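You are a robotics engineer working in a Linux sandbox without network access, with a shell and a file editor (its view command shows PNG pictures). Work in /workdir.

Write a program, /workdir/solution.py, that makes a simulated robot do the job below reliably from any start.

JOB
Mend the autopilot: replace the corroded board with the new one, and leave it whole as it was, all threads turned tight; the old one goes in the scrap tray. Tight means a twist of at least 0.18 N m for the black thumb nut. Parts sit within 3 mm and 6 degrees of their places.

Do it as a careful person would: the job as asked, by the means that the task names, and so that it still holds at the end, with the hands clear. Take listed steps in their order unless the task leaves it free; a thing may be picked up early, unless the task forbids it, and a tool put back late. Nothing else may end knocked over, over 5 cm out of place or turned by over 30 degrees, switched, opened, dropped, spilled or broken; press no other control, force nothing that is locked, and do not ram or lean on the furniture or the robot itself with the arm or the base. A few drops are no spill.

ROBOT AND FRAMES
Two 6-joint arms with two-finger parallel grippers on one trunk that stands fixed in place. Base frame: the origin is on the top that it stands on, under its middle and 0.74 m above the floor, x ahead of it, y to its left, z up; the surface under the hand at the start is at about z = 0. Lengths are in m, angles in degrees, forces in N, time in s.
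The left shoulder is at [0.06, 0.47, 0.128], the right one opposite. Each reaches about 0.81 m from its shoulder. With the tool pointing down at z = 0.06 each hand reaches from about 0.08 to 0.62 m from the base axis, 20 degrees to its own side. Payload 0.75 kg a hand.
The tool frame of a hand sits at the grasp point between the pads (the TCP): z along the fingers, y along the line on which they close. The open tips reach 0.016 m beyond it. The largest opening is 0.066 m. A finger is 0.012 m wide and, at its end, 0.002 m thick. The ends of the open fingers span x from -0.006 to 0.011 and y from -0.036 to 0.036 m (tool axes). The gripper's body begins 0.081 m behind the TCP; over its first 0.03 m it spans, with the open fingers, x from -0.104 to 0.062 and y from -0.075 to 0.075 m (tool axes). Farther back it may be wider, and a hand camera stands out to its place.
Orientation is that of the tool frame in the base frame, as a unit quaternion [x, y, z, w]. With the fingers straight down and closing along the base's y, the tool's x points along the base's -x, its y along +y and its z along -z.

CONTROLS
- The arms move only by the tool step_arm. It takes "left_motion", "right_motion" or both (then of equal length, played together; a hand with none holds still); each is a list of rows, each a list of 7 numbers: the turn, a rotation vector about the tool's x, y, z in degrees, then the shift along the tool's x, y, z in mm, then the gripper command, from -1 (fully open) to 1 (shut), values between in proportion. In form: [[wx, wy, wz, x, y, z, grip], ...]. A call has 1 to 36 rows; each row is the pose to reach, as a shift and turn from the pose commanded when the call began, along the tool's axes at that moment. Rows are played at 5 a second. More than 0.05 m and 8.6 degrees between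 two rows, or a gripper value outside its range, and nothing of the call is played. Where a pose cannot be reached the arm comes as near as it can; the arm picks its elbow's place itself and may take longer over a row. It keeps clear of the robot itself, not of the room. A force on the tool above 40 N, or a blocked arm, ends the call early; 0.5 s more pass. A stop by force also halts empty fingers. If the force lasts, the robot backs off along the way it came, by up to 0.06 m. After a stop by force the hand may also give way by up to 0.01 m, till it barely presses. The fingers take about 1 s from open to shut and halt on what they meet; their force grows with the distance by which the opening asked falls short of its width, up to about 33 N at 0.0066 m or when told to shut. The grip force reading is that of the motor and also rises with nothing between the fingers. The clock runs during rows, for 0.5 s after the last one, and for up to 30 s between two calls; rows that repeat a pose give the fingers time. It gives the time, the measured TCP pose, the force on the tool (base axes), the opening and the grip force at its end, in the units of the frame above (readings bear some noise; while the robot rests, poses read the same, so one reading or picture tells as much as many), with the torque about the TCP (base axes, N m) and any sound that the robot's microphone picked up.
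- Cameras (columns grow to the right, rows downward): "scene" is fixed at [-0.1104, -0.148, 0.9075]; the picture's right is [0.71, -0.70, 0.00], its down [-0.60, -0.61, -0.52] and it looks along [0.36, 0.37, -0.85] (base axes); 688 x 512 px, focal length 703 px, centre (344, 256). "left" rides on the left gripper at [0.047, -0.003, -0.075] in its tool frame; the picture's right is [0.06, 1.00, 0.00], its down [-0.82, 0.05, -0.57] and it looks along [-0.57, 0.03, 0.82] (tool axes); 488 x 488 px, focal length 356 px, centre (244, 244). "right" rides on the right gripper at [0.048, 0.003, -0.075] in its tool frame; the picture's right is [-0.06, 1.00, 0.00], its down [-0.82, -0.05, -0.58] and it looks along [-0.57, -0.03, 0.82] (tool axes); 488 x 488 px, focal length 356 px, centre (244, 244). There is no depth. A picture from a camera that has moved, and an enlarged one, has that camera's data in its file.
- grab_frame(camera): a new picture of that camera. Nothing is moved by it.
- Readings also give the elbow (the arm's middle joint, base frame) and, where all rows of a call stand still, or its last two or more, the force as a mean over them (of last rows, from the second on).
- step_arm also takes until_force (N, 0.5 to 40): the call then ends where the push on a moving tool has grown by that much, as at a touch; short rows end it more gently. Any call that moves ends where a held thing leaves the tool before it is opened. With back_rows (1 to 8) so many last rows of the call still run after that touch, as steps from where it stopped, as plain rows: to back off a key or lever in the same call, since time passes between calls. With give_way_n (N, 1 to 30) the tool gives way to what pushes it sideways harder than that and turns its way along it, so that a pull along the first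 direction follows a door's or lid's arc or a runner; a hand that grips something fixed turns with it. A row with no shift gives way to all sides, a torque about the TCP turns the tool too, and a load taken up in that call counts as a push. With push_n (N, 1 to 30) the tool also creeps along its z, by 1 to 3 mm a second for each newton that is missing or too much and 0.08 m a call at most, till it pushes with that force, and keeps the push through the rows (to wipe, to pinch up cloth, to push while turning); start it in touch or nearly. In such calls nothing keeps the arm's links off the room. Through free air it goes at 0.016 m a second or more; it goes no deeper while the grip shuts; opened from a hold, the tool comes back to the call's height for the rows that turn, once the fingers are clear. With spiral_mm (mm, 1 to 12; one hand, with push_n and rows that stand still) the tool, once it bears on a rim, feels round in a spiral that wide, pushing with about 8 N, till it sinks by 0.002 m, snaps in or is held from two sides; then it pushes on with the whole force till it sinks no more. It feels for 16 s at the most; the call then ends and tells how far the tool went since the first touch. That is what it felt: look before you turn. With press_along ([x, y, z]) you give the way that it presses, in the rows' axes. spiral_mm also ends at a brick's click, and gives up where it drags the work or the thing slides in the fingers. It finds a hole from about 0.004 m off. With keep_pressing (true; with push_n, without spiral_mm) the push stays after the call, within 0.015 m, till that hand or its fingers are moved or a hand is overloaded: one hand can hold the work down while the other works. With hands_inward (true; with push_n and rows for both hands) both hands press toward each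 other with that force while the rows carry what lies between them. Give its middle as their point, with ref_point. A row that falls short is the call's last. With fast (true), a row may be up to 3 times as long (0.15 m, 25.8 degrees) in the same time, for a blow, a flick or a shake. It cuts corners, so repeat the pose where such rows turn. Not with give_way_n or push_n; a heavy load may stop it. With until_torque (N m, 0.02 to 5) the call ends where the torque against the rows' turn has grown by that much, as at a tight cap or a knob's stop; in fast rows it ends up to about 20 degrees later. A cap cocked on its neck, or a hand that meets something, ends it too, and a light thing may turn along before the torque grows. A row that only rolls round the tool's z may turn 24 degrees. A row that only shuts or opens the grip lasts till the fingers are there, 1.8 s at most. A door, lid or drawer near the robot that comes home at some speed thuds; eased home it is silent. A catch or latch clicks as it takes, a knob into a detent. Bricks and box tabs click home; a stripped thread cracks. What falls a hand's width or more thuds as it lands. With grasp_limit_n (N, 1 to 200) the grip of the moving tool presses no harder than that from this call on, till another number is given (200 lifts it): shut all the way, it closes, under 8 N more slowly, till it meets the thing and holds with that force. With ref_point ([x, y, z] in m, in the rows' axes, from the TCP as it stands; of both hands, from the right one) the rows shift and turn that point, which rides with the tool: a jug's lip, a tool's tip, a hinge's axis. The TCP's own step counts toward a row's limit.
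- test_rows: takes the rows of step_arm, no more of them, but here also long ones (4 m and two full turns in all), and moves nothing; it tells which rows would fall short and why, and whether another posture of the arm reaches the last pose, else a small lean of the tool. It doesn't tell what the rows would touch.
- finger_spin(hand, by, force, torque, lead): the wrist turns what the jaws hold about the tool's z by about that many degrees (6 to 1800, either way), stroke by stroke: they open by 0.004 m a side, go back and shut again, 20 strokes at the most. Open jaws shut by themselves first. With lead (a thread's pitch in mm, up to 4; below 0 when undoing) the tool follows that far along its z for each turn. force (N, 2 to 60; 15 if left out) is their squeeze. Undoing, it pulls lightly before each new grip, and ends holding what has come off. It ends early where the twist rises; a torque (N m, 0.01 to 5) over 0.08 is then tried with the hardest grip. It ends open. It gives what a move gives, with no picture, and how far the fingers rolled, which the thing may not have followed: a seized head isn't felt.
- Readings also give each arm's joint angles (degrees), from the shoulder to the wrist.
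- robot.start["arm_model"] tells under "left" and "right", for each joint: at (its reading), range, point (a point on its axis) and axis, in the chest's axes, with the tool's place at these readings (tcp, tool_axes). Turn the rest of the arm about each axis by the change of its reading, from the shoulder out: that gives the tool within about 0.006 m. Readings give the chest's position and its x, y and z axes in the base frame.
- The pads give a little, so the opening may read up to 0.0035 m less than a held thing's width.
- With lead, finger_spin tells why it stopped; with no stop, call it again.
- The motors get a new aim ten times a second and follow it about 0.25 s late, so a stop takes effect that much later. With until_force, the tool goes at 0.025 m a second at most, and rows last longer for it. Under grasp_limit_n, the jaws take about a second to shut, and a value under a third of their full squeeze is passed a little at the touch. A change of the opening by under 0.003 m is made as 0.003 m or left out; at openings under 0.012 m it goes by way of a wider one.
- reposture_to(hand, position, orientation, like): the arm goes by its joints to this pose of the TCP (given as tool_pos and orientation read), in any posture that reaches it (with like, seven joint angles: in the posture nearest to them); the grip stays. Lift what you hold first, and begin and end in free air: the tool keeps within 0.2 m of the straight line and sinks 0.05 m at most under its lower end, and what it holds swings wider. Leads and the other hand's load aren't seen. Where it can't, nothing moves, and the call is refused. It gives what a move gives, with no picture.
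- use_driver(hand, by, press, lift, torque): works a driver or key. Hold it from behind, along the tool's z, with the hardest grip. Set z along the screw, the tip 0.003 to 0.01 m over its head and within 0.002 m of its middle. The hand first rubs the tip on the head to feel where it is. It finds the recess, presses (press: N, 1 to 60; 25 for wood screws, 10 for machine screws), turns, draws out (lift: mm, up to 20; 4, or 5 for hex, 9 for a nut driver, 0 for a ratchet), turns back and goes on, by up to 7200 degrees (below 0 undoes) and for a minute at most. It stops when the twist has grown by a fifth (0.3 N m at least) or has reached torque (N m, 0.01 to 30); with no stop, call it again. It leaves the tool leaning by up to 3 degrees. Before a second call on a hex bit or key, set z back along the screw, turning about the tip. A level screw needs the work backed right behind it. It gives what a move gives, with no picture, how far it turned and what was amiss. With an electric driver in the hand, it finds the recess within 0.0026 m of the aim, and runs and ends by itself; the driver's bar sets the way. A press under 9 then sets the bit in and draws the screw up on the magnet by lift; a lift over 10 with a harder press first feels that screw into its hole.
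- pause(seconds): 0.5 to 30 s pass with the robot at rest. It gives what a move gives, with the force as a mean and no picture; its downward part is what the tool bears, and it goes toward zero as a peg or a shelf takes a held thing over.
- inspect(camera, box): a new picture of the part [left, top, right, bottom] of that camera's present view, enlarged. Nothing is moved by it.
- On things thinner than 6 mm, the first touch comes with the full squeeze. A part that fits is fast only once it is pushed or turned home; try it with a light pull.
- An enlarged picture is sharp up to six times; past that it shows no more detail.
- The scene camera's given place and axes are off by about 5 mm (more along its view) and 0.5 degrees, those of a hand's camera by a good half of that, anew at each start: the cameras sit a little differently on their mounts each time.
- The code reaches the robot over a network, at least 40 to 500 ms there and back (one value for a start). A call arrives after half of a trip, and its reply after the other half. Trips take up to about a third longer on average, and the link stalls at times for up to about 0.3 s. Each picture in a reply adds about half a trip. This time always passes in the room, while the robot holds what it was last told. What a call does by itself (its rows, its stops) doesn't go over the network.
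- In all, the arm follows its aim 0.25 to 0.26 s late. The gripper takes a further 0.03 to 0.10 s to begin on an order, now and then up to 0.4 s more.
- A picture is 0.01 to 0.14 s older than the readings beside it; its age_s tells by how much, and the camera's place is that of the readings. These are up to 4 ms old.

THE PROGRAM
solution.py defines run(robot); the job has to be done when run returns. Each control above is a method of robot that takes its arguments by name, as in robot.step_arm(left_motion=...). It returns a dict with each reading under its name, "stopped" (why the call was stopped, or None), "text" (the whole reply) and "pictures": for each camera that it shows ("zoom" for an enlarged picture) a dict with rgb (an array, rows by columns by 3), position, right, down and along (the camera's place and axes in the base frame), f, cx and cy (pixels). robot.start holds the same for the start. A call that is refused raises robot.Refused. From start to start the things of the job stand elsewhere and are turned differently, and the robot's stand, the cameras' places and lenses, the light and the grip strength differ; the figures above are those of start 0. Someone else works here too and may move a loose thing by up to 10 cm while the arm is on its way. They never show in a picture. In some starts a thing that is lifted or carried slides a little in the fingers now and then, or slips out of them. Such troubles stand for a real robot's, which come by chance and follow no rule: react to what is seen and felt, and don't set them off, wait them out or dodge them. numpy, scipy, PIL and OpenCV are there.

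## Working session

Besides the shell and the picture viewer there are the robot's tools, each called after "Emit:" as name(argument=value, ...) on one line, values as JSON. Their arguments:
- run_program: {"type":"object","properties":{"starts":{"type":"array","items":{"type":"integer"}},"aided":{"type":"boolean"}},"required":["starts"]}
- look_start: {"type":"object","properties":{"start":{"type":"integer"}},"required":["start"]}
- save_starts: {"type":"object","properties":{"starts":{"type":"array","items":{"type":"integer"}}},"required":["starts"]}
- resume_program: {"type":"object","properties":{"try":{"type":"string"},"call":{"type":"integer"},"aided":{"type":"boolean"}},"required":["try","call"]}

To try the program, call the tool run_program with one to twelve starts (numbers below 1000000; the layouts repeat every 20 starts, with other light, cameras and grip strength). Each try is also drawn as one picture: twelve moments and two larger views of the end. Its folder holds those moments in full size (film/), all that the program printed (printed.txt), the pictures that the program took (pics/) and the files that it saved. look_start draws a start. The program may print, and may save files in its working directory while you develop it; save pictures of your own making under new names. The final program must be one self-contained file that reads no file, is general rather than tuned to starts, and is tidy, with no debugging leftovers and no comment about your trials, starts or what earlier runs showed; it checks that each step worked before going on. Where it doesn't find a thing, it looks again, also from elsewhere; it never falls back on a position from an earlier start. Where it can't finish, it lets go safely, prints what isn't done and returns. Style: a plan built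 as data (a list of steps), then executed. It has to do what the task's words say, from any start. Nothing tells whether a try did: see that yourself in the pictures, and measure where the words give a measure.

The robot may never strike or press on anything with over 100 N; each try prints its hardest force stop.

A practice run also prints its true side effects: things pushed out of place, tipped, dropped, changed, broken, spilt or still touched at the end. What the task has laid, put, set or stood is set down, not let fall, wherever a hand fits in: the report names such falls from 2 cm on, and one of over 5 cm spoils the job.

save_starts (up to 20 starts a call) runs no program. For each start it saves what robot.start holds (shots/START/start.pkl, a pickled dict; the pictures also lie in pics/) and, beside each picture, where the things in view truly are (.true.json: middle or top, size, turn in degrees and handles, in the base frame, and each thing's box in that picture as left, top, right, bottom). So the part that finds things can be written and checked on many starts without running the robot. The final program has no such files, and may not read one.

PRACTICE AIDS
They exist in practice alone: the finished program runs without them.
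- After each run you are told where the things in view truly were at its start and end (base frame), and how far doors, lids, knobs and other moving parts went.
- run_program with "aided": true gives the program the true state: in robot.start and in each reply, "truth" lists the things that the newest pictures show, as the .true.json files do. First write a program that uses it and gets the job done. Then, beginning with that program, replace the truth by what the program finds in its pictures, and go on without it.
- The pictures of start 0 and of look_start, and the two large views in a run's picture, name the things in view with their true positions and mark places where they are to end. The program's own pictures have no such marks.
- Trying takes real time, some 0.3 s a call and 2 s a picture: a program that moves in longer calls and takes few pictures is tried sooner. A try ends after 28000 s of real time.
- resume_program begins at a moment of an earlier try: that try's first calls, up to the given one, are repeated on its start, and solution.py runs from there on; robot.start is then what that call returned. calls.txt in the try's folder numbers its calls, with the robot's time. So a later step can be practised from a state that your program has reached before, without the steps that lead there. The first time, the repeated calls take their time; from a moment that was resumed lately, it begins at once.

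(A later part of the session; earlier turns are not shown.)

Emit:
run_program(starts=[206,207,209,210,0,2,3,14,20,21,22,25], aided=true)

```text
start 206: the program ran to its end; ended at 474 s after 173 calls; force stops 0; side effects: none; picture: runs/040_start206/film.png
truly, at the start (base frame, m): autopilot cover middle [0.31, 0.0, 0.07], turned -90.0 degrees; new board middle [0.238, -0.186, 0.038], turned -120.0 degrees; black thumb nut middle [0.31, 0.076, 0.112], turned -90.0 degrees; black thumb nut middle [0.31, -0.076, 0.112], turned -90.0 degrees; scrap tray top [0.215, 0.227, 0.004], turned -79.0 degrees; board stand middle [0.238, -0.186, 0.008], turned -120.0 degrees; scrap tray middle [0.215, 0.227, 0.018], turned -79.0 degrees; leaflet middle [0.584, -0.098, 0.133], turned -95.0 degrees
truly, at the end (base frame, m): retaining bar middle [0.31, 0.0, 0.093], turned -90.0 degrees; autopilot cover middle [0.431, 0.301, 0.054], turned -90.0 degrees; compass board middle [0.31, 0.042, 0.053], turned -90.0 degrees; processor board middle [0.31, -0.042, 0.053], turned -90.0 degrees; new board middle [0.238, -0.186, 0.038], turned -120.0 degrees; black thumb nut middle [0.133, -0.056, 0.008], turned -126.0 degrees; black thumb nut middle [0.161, 0.036, 0.008], turned -134.0 degrees; corroded board middle [0.31, 0.0, 0.053], turned -90.0 degrees; scrap tray top [0.215, 0.227, 0.004], turned -79.0 degrees; board stand middle [0.238, -0.186, 0.008], turned -120.0 degrees; leaflet middle [0.584, -0.098, 0.133], turned -95.0 degrees; scrap tray middle [0.215, 0.227, 0.018], turned -79.0 degrees
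[134]   the bar slipped out of the fingers
[146]   the bar isn't where it was

start 207: the program ran to its end; ended at 434 s after 182 calls; force stops 0; side effects: none; picture: runs/040_start207/film.png
truly, at the start (base frame, m): autopilot cover middle [0.21, -0.1, 0.07], turned -90.0 degrees; new board middle [0.05, -0.274, 0.038], turned -83.0 degrees; black thumb nut middle [0.21, -0.024, 0.112], turned -90.0 degrees; black thumb nut middle [0.21, -0.176, 0.112], turned -90.0 degrees; scrap tray top [0.187, 0.279, 0.004], turned -102.0 degrees; leaflet middle [0.472, -0.099, 0.133], turned -78.0 degrees; scrap tray middle [0.187, 0.279, 0.018], turned -102.0 degrees
truly, at the end (base frame, m): retaining bar middle [0.21, -0.101, 0.093], turned -90.0 degrees; autopilot cover middle [0.425, 0.312, 0.054], turned -90.0 degrees; compass board middle [0.21, -0.058, 0.053], turned -90.0 degrees; processor board middle [0.21, -0.142, 0.053], turned -90.0 degrees; new board middle [0.05, -0.274, 0.038], turned -83.0 degrees; black thumb nut middle [0.152, 0.103, 0.008], turned 97.0 degrees; black thumb nut middle [0.338, -0.285, 0.008], turned 107.0 degrees; corroded board middle [0.21, -0.1, 0.053], turned -90.0 degrees; scrap tray top [0.187, 0.279, 0.004], turned -102.0 degrees; leaflet middle [0.472, -0.099, 0.133], turned -78.0 degrees; board stand middle [0.05, -0.274, 0.008], turned -83.0 degrees; scrap tray middle [0.187, 0.279, 0.018], turned -102.0 degrees
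[156]   the bar slipped out of the fingers

start 209: the program ran to its end; ended at 389 s after 164 calls; force stops 0; side effects: none; picture: runs/040_start209/film.png
truly, at the start (base frame, m): autopilot cover middle [0.31, 0.0, 0.07], turned -90.0 degrees; new board middle [0.306, -0.288, 0.038], turned -122.0 degrees; black thumb nut middle [0.31, 0.076, 0.112], turned -90.0 degrees; black thumb nut middle [0.31, -0.076, 0.112], turned -90.0 degrees; scrap tray top [0.279, 0.352, 0.004], turned -111.0 degrees; board stand middle [0.306, -0.288, 0.008], turned -122.0 degrees; leaflet middle [0.569, 0.095, 0.133], turned -97.0 degrees; scrap tray middle [0.279, 0.352, 0.018], turned -111.0 degrees
truly, at the end (base frame, m): retaining bar middle [0.31, 0.0, 0.093], turned -90.0 degrees; autopilot cover middle [0.455, -0.421, 0.054], turned -136.0 degrees; compass board middle [0.31, 0.042, 0.053], turned -90.0 degrees; processor board middle [0.31, -0.042, 0.053], turned -90.0 degrees; new board middle [0.306, -0.288, 0.038], turned -122.0 degrees; black thumb nut middle [0.126, -0.058, 0.008], turned -137.0 degrees; black thumb nut middle [0.159, 0.033, 0.008], turned -143.0 degrees; corroded board middle [0.31, 0.0, 0.053], turned -90.0 degrees; scrap tray top [0.279, 0.352, 0.004], turned -111.0 degrees; leaflet middle [0.569, 0.095, 0.133], turned -97.0 degrees; board stand middle [0.306, -0.288, 0.008], turned -122.0 degrees; scrap tray middle [0.279, 0.352, 0.018], turned -111.0 degrees
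[136]   the bar slipped out of the fingers

start 210: the program ran to its end; ended at 489 s after 193 calls; force stops 0; side effects: none; picture: runs/040_start210/film.png
truly, at the start (base frame, m): autopilot cover middle [0.36, 0.0, 0.07], turned -90.0 degrees; new board middle [0.32, -0.209, 0.038], turned -122.0 degrees; black thumb nut middle [0.36, 0.076, 0.112], turned -90.0 degrees; black thumb nut middle [0.36, -0.076, 0.112], turned -90.0 degrees; scrap tray top [0.337, 0.383, 0.004], turned -103.0 degrees; board stand middle [0.32, -0.209, 0.008], turned -122.0 degrees; leaflet middle [0.538, -0.009, 0.133], turned -95.0 degrees; scrap tray middle [0.337, 0.383, 0.018], turned -103.0 degrees
truly, at the end (base frame, m): retaining bar middle [0.361, 0.0, 0.093], turned -90.0 degrees; autopilot cover middle [0.15, 0.179, 0.054], turned -135.0 degrees; compass board middle [0.36, 0.042, 0.053], turned -90.0 degrees; processor board middle [0.36, -0.042, 0.053], turned -90.0 degrees; new board middle [0.32, -0.209, 0.038], turned -122.0 degrees; black thumb nut middle [0.182, -0.001, 0.008], turned 100.0 degrees; black thumb nut middle [0.211, -0.118, 0.008], turned -139.0 degrees; corroded board middle [0.36, 0.0, 0.053], turned -90.0 degrees; leaflet middle [0.538, -0.009, 0.133], turned -95.0 degrees; board stand middle [0.32, -0.209, 0.008], turned -122.0 degrees; scrap tray middle [0.337, 0.383, 0.018], turned -103.0 degrees
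[113]   the cover slipped out of the fingers
[166]   the bar slipped out of the fingers

start 0: the program ran to its end; ended at 516 s after 195 calls; force stops 0; side effects: none; picture: runs/040_start0/film.png
truly, at the start (base frame, m): autopilot cover middle [0.36, 0.05, 0.07], turned -90.0 degrees; new board middle [0.283, -0.166, 0.038], turned -73.0 degrees; black thumb nut middle [0.36, 0.126, 0.112], turned -90.0 degrees; black thumb nut middle [0.36, -0.026, 0.112], turned -90.0 degrees; scrap tray top [0.276, 0.384, 0.004], turned -70.0 degrees; board stand middle [0.283, -0.166, 0.008], turned -73.0 degrees; scrap tray middle [0.276, 0.384, 0.018], turned -70.0 degrees; leaflet middle [0.602, 0.049, 0.133], turned -109.0 degrees
truly, at the end (base frame, m): retaining bar middle [0.36, 0.051, 0.093], turned -90.0 degrees; autopilot cover middle [0.403, -0.328, 0.054], turned -136.0 degrees; compass board middle [0.36, 0.092, 0.053], turned -90.0 degrees; processor board middle [0.36, 0.008, 0.053], turned -90.0 degrees; new board middle [0.283, -0.166, 0.038], turned -73.0 degrees; black thumb nut middle [0.19, 0.062, 0.008], turned 99.0 degrees; black thumb nut middle [0.191, -0.051, 0.008], turned -139.0 degrees; corroded board middle [0.36, 0.05, 0.053], turned -90.0 degrees; scrap tray top [0.276, 0.384, 0.004], turned -70.0 degrees; leaflet middle [0.602, 0.049, 0.133], turned -109.0 degrees; board stand middle [0.283, -0.166, 0.008], turned -73.0 degrees; scrap tray middle [0.276, 0.384, 0.018], turned -70.0 degrees
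[157]   the bar slipped out of the fingers
[168]   the bar isn't where it was

start 2: the program ran to its end; ended at 393 s after 162 calls; force stops 0; side effects: none; picture: runs/040_start2/film.png
truly, at the start (base frame, m): autopilot cover middle [0.36, 0.0, 0.07], turned -90.0 degrees; new board middle [0.339, -0.262, 0.038], turned -82.0 degrees; black thumb nut middle [0.36, 0.076, 0.112], turned -90.0 degrees; black thumb nut middle [0.36, -0.076, 0.112], turned -90.0 degrees; scrap tray top [0.38, 0.314, 0.004], turned -67.0 degrees; board stand middle [0.339, -0.262, 0.008], turned -82.0 degrees; scrap tray middle [0.38, 0.314, 0.018], turned -67.0 degrees; leaflet middle [0.666, 0.104, 0.133], turned -97.0 degrees
truly, at the end (base frame, m): retaining bar middle [0.479, -0.044, 0.006], turned -84.0 degrees; autopilot cover middle [0.117, 0.223, 0.054], turned 0.0 degrees; compass board middle [0.36, 0.042, 0.053], turned -90.0 degrees; processor board middle [0.36, -0.042, 0.053], turned -90.0 degrees; new board middle [0.339, -0.262, 0.038], turned -82.0 degrees; black thumb nut middle [0.176, 0.01, 0.008], turned -139.0 degrees; black thumb nut middle [0.204, -0.104, 0.008], turned -142.0 degrees; corroded board middle [0.36, 0.0, 0.053], turned -90.0 degrees; scrap tray top [0.38, 0.314, 0.004], turned -67.0 degrees; scrap tray middle [0.38, 0.314, 0.018], turned -67.0 degrees; board stand middle [0.339, -0.262, 0.008], turned -82.0 degrees
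[153]   the bar slipped out of the fingers
[155]   the right arm can't reach that far
[156]   the right arm can't reach that far
[157]   the right arm can't reach that far
[158]   the right arm can't reach that far
[162] STOPPED 5 tries have failed

start 3: the program ran to its end; ended at 464 s after 174 calls; force stops 0; side effects: none; picture: runs/040_start3/film.png
truly, at the start (base frame, m): autopilot cover middle [0.31, 0.0, 0.07], turned -90.0 degrees; new board middle [0.175, -0.212, 0.038], turned -115.0 degrees; black thumb nut middle [0.31, 0.076, 0.112], turned -90.0 degrees; black thumb nut middle [0.31, -0.076, 0.112], turned -90.0 degrees; scrap tray top [0.153, 0.261, 0.004], turned -97.0 degrees; board stand middle [0.175, -0.212, 0.008], turned -115.0 degrees; scrap tray middle [0.153, 0.261, 0.018], turned -97.0 degrees; leaflet middle [0.572, -0.051, 0.133], turned -89.0 degrees
truly, at the end (base frame, m): retaining bar middle [0.31, 0.0, 0.093], turned -90.0 degrees; autopilot cover middle [0.373, 0.344, 0.054], turned -90.0 degrees; compass board middle [0.31, 0.042, 0.053], turned -90.0 degrees; processor board middle [0.31, -0.042, 0.053], turned -90.0 degrees; new board middle [0.175, -0.212, 0.038], turned -115.0 degrees; black thumb nut middle [0.131, -0.045, 0.008], turned -139.0 degrees; black thumb nut middle [0.159, 0.046, 0.008], turned -144.0 degrees; corroded board middle [0.31, 0.0, 0.053], turned -90.0 degrees; scrap tray top [0.153, 0.261, 0.004], turned -97.0 degrees; leaflet middle [0.572, -0.051, 0.133], turned -89.0 degrees; board stand middle [0.175, -0.212, 0.008], turned -115.0 degrees; scrap tray middle [0.153, 0.261, 0.018], turned -97.0 degrees
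[150]   the bar slipped out of the fingers

start 14: the program ran to its end; ended at 407 s after 159 calls; force stops 0; side effects: none; picture: runs/040_start14/film.png
truly, at the start (base frame, m): autopilot cover middle [0.31, 0.15, 0.07], turned -90.0 degrees; new board middle [0.361, -0.025, 0.038], turned -95.0 degrees; black thumb nut middle [0.31, 0.226, 0.112], turned -90.0 degrees; black thumb nut middle [0.31, 0.074, 0.112], turned -90.0 degrees; scrap tray top [0.313, 0.49, 0.004], turned -64.0 degrees; scrap tray middle [0.313, 0.49, 0.018], turned -64.0 degrees; leaflet middle [0.587, 0.193, 0.133], turned -85.0 degrees
truly, at the end (base frame, m): retaining bar middle [0.31, 0.151, 0.093], turned -90.0 degrees; autopilot cover middle [0.179, -0.191, 0.054], turned -89.0 degrees; compass board middle [0.31, 0.192, 0.053], turned -90.0 degrees; processor board middle [0.31, 0.108, 0.053], turned -90.0 degrees; new board middle [0.361, -0.025, 0.038], turned -95.0 degrees; black thumb nut middle [0.15, 0.143, 0.008], turned 99.0 degrees; black thumb nut middle [0.181, 0.021, 0.008], turned 103.0 degrees; corroded board middle [0.31, 0.15, 0.053], turned -90.0 degrees; scrap tray top [0.313, 0.49, 0.004], turned -64.0 degrees; board stand middle [0.361, -0.025, 0.008], turned -95.0 degrees; leaflet middle [0.587, 0.193, 0.133], turned -85.0 degrees; scrap tray middle [0.313, 0.49, 0.018], turned -64.0 degrees
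[133]   the bar slipped out of the fingers

start 20: the program ran to its end; ended at 458 s after 183 calls; force stops 0; side effects: none; picture: runs/040_start20/film.png
truly, at the start (base frame, m): autopilot cover middle [0.36, 0.05, 0.07], turned -90.0 degrees; new board middle [0.283, -0.166, 0.038], turned -73.0 degrees; black thumb nut middle [0.36, 0.126, 0.112], turned -90.0 degrees; black thumb nut middle [0.36, -0.026, 0.112], turned -90.0 degrees; scrap tray top [0.276, 0.384, 0.004], turned -70.0 degrees; board stand middle [0.283, -0.166, 0.008], turned -73.0 degrees; scrap tray middle [0.276, 0.384, 0.018], turned -70.0 degrees; leaflet middle [0.602, 0.049, 0.133], turned -109.0 degrees
truly, at the end (base frame, m): retaining bar middle [0.361, 0.049, 0.093], turned -90.0 degrees; autopilot cover middle [0.453, -0.339, 0.054], turned -90.0 degrees; compass board middle [0.36, 0.092, 0.053], turned -90.0 degrees; processor board middle [0.36, 0.008, 0.053], turned -90.0 degrees; new board middle [0.283, -0.166, 0.038], turned -73.0 degrees; black thumb nut middle [0.185, 0.052, 0.008], turned 98.0 degrees; black thumb nut middle [0.185, -0.063, 0.008], turned -134.0 degrees; corroded board middle [0.36, 0.05, 0.053], turned -90.0 degrees; scrap tray top [0.276, 0.384, 0.004], turned -70.0 degrees; leaflet middle [0.602, 0.049, 0.133], turned -109.0 degrees; board stand middle [0.283, -0.166, 0.008], turned -73.0 degrees; scrap tray middle [0.276, 0.384, 0.018], turned -70.0 degrees
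[154]   the bar slipped out of the fingers

start 21: the program ran to its end; ended at 400 s after 173 calls; force stops 0; side effects: none; picture: runs/040_start21/film.png
truly, at the start (base frame, m): autopilot cover middle [0.31, 0.0, 0.07], turned -90.0 degrees; new board middle [0.241, -0.271, 0.038], turned -101.0 degrees; black thumb nut middle [0.31, 0.076, 0.112], turned -90.0 degrees; black thumb nut middle [0.31, -0.076, 0.112], turned -90.0 degrees; scrap tray top [0.133, 0.239, 0.004], turned -66.0 degrees; leaflet middle [0.52, -0.122, 0.133], turned -77.0 degrees; board stand middle [0.241, -0.271, 0.008], turned -101.0 degrees; scrap tray middle [0.133, 0.239, 0.018], turned -66.0 degrees
truly, at the end (base frame, m): retaining bar middle [0.31, 0.001, 0.093], turned -90.0 degrees; autopilot cover middle [0.458, 0.295, 0.054], turned -90.0 degrees; compass board middle [0.31, 0.042, 0.053], turned -90.0 degrees; processor board middle [0.31, -0.042, 0.053], turned -90.0 degrees; new board middle [0.241, -0.271, 0.038], turned -101.0 degrees; black thumb nut middle [0.126, -0.033, 0.008], turned -140.0 degrees; black thumb nut middle [0.153, 0.061, 0.008], turned -138.0 degrees; corroded board middle [0.31, 0.0, 0.053], turned -90.0 degrees; scrap tray top [0.133, 0.239, 0.004], turned -66.0 degrees; leaflet middle [0.52, -0.122, 0.133], turned -77.0 degrees; board stand middle [0.241, -0.271, 0.008], turned -101.0 degrees; scrap tray middle [0.133, 0.239, 0.018], turned -66.0 degrees
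[149]   the bar slipped out of the fingers

start 22: the program ran to its end; ended at 405 s after 165 calls; force stops 0; side effects: none; picture: runs/040_start22/film.png
truly, at the start (base frame, m): autopilot cover middle [0.36, 0.0, 0.07], turned -90.0 degrees; new board middle [0.339, -0.262, 0.038], turned -82.0 degrees; black thumb nut middle [0.36, 0.076, 0.112], turned -90.0 degrees; black thumb nut middle [0.36, -0.076, 0.112], turned -90.0 degrees; scrap tray top [0.38, 0.313, 0.004], turned -67.0 degrees; board stand middle [0.339, -0.262, 0.008], turned -82.0 degrees; scrap tray middle [0.38, 0.313, 0.018], turned -67.0 degrees; leaflet middle [0.666, 0.103, 0.133], turned -97.0 degrees
truly, at the end (base frame, m): retaining bar middle [0.359, 0.0, 0.093], turned -90.0 degrees; autopilot cover middle [0.138, 0.208, 0.054], turned 0.0 degrees; compass board middle [0.36, 0.042, 0.053], turned -90.0 degrees; processor board middle [0.36, -0.042, 0.053], turned -90.0 degrees; new board middle [0.339, -0.262, 0.038], turned -82.0 degrees; black thumb nut middle [0.197, -0.005, 0.008], turned 102.0 degrees; black thumb nut middle [0.195, -0.121, 0.008], turned -138.0 degrees; corroded board middle [0.36, 0.0, 0.053], turned -90.0 degrees; scrap tray top [0.38, 0.313, 0.004], turned -67.0 degrees; board stand middle [0.339, -0.262, 0.008], turned -82.0 degrees; scrap tray middle [0.38, 0.313, 0.018], turned -67.0 degrees; leaflet middle [0.666, 0.104, 0.133], turned -97.0 degrees
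[137]   the bar slipped out of the fingers

start 25: the program ran to its end; ended at 440 s after 180 calls; force stops 0; side effects: none; picture: runs/040_start25/film.png
truly, at the start (base frame, m): autopilot cover middle [0.36, 0.15, 0.07], turned -90.0 degrees; new board middle [0.271, -0.071, 0.038], turned -75.0 degrees; black thumb nut middle [0.36, 0.226, 0.112], turned -90.0 degrees; black thumb nut middle [0.36, 0.074, 0.112], turned -90.0 degrees; scrap tray top [0.253, 0.368, 0.004], turned -116.0 degrees; scrap tray middle [0.253, 0.368, 0.018], turned -116.0 degrees; leaflet middle [0.672, 0.186, 0.133], turned -82.0 degrees
truly, at the end (base frame, m): retaining bar middle [0.361, 0.15, 0.093], turned -90.0 degrees; autopilot cover middle [0.091, -0.218, 0.054], turned -89.0 degrees; compass board middle [0.36, 0.192, 0.053], turned -90.0 degrees; processor board middle [0.36, 0.108, 0.053], turned -90.0 degrees; new board middle [0.271, -0.071, 0.038], turned -75.0 degrees; black thumb nut middle [0.182, 0.145, 0.008], turned -141.0 degrees; black thumb nut middle [0.419, 0.355, 0.008], turned -139.0 degrees; corroded board middle [0.36, 0.15, 0.053], turned -90.0 degrees; scrap tray top [0.253, 0.368, 0.004], turned -116.0 degrees; board stand middle [0.271, -0.071, 0.008], turned -75.0 degrees; scrap tray middle [0.253, 0.368, 0.018], turned -116.0 degrees; leaflet middle [0.672, 0.186, 0.133], turned -82.0 degrees
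[152]   the bar slipped out of the fingers
```

```bash
cd /workdir; ls src dev; wc -l src/*.py; sed -n 1,200p dev/mk.sh; grep -n "^1[45][0-9] \|^15[0-9]" runs/040_start2/calls.txt | head -30; tail -40 runs/040_start2/trace.txt | cut -c1-220
```

```text
dev:
PA.pkl
PB.pkl
base0.py
bench.py
bench.sh
calib.py
e1.py
e10.py
e11.py
e2.py
e3.py
e4.py
e5.py
e6.py
e7.py
e8.py
e9.py
fake.py
hb.py
hcache.py
holds.py
kin0.py
lib.py
lows.py
mk.sh
pm.py
pm2.py
presses.py
pulls.py
puts.py
rec.py
shove.py
solution_025.py
solution_027.py
solution_032.py
src_035
trace.py
truth.py
tumble.py
x1.py

src:
a_geom.py
b_shapes.py
c_view.py
d_models.py
e_chain.py
f_arm.py
g_bench.py
h_job.py
  118 src/a_geom.py
  127 src/b_shapes.py
  300 src/c_view.py
   94 src/d_models.py
  139 src/e_chain.py
  328 src/f_arm.py
  249 src/g_bench.py
  538 src/h_job.py
 1893 total
#!/bin/bash
# mk.sh          -> final; mk.sh t ['python line'] -> with tracing
cd /workdir
cat src/[a-z]_*.py > solution.py
if [ "$1" = t ]; then cat dev/trace.py >> solution.py; echo "$2" >> solution.py; fi
python3 -m py_compile solution.py; date
140:140 351.4 s step_arm
141:141 351.5 s grab_frame
142:142 353.3 s step_arm
143:143 355.7 s step_arm
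144:144 355.8 s grab_frame
145:145 357.7 s step_arm
146:146 359.8 s step_arm
147:147 361.6 s step_arm
148:148 362.6 s step_arm
149:149 365.0 s step_arm
150:150 367.4 s step_arm
151:151 369.5 s pause
152:152 369.6 s grab_frame
153:153 370.9 s step_arm
154:154 372.5 s step_arm
155:155 374.3 s step_arm
156:156 375.9 s step_arm
157:157 377.6 s step_arm
158:158 379.2 s step_arm
159:159 383.9 s step_arm
[100]   find right nut right True 0.69,0.61/53 agr 1.00 [ 189.5 -117.9    0. ] -120 moved [-0.5  2.1  0.5] err [ 1.3 -2.8  0. ] yaw -68 tilt 0
[100] STEP 5 lift off the cover t 254.8 wall 395
[101]   choose cover left lean 20 yaw -90
[104]   bearings left True 0.75,0.71/239 [ 0.2  0.1  0.1  0.  -0.1 -0. ] at [344.   18.7 210.6]
[107]   bearings left True 0.75,0.73/282 [ 0.2 -0.2  0.1 -0.  -0.1  0.1] at [346.3 -10.1 151.6]
[111]   lift cover miss [ 0.5 -0.7  0.  -0.1 -0.2 -0.1] op 13.7
[112]   set down cover left 51
[114]   hold cover 0.70,0.60/278 0.70,0.61/277 [-0.1 -0.4  0.4  0.1  0.1 -0.1] err [-0.2 -0.1  1.2] yaw -0 tilt 0
[114]   bearings left False  [ 0.  0.  0.  0.  0. -0.] at [ 98.7 209.3 157.5]
[114]   brought to [100. 210.   0.] up [0. 0. 1.] tool z [ 0.3 -0.  -0.9] q [ 92.5 -19.2 125.4 -18.2  75.   98. ]
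[115]     ! ['stopped in row 13 (left hand): the force on the tool changed by as much as was asked; the commanded pose now l']
[115]   lower from [-1.6 -0.8 47.2 -0.3  0.5 -0. ] to [ 0.5 -0.1  1.1 -0.1 -0.3 -0.6] push -0.6
[120]   find cover left True 0.80,0.78/323 agr 1.00 [101.7 212.8   0. ] 90 moved [ 1.7  2.8 -0.1] err [0.5 0.9 0. ] yaw -0 tilt 0
[120] STEP 6 lift off the bar t 305.4 wall 477
[121]   choose bar right lean 20 yaw 90
[124]   bearings right True 0.83,0.81/587 [ 0.6 -0.1  0.4  0.1 -0.1 -0. ] at [345.3 -41.4 187.6]
[127]   bearings right True 0.80,0.76/687 [ 0.   0.1 -0.3  0.1 -0.   0. ] at [344.  -12.2 134.8]
[129]   lift bar miss [-0.7 -0.6 -2.7 -0.2  0.1  0.1] op 14.8
[130]   set down bar right 164
[132]   hold bar 0.76,0.75/315 [ 0.2  0.   0.7 -0.  -0.1 -0. ] err [1.1 1.  0.1] yaw 0 tilt 0
[132]   bearings right True 0.64,0.37/66 [-0.6  0.4 -0.5 -0.1  0.1  0. ] at [459.7 -58.2  64.1]
[132]   brought to [460. -60.   0.] up [0. 0. 1.] tool z [-0.   0.3 -0.9] q [ 40.3  44.2  55.3  16.1  69.  -52.5]
[133]   lower from [-0.3  2.4 45.6 -0.   0.6  0.4] to [ 0.6  1.4 -0.8  0.6 -0.4 -0.2] push 9.3
[138]   find bar right True 0.81,0.80/223 agr 1.00 [462.  -57.1   0. ] 0 moved [ 2.   2.9 -0. ] err [-0.1  1.9  0. ] yaw -0 tilt 0
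[138] STEP 11 put the bar back t 347.1 wall 525
[139]   choose bar right lean 20 yaw 90
[141]   find bar right True 0.85,0.83/173 agr 1.00 [462.4 -56.5   0. ] 0 moved [ 0.3  0.6 -0.1] err [0.2 2.5 0. ] yaw -0 tilt 0
[144]   find bar right True 0.77,0.76/267 agr 1.00 [462.3 -56.9   0. ] 0 moved [-0.1 -0.4  0. ] err [0.1 2.1 0. ] yaw -0 tilt 0
[148]   lift bar miss [-0.4 -0.7 -2.2 -0.2  0.   0.3] op 14.8
[149]   set down bar right 1
[152] FORCED drop bar row 3 at [460.9 -58.6 166.7] ('retaining bar', [0.479, -0.044, 0.006], -84.0, 0)
[153] PRINT   the bar slipped out of the fingers
[155] PRINT   the right arm can't reach that far
[156] PRINT   the right arm can't reach that far
[157] PRINT   the right arm can't reach that far
[158] PRINT   the right arm can't reach that far
[161]   bearings right True 0.83,0.82/422 [ 0.1 -0.5  0.1  0.1  0.1 -0. ] at [ 373.6 -150.1  291.5]
[161]   fallen back bar False 
[161]   find bar right True 0.68,0.59/89 0.68,0.58/89 0.68,0.58/89 0.49,0.12/68 agr 1.00 [463.1 -54.6   0. ] 6 moved [3.3 3.2 5.7] err [-0.1  0.4  0. ] yaw -0 tilt 0
[162] PRINT STOPPED 5 tries have failed
```

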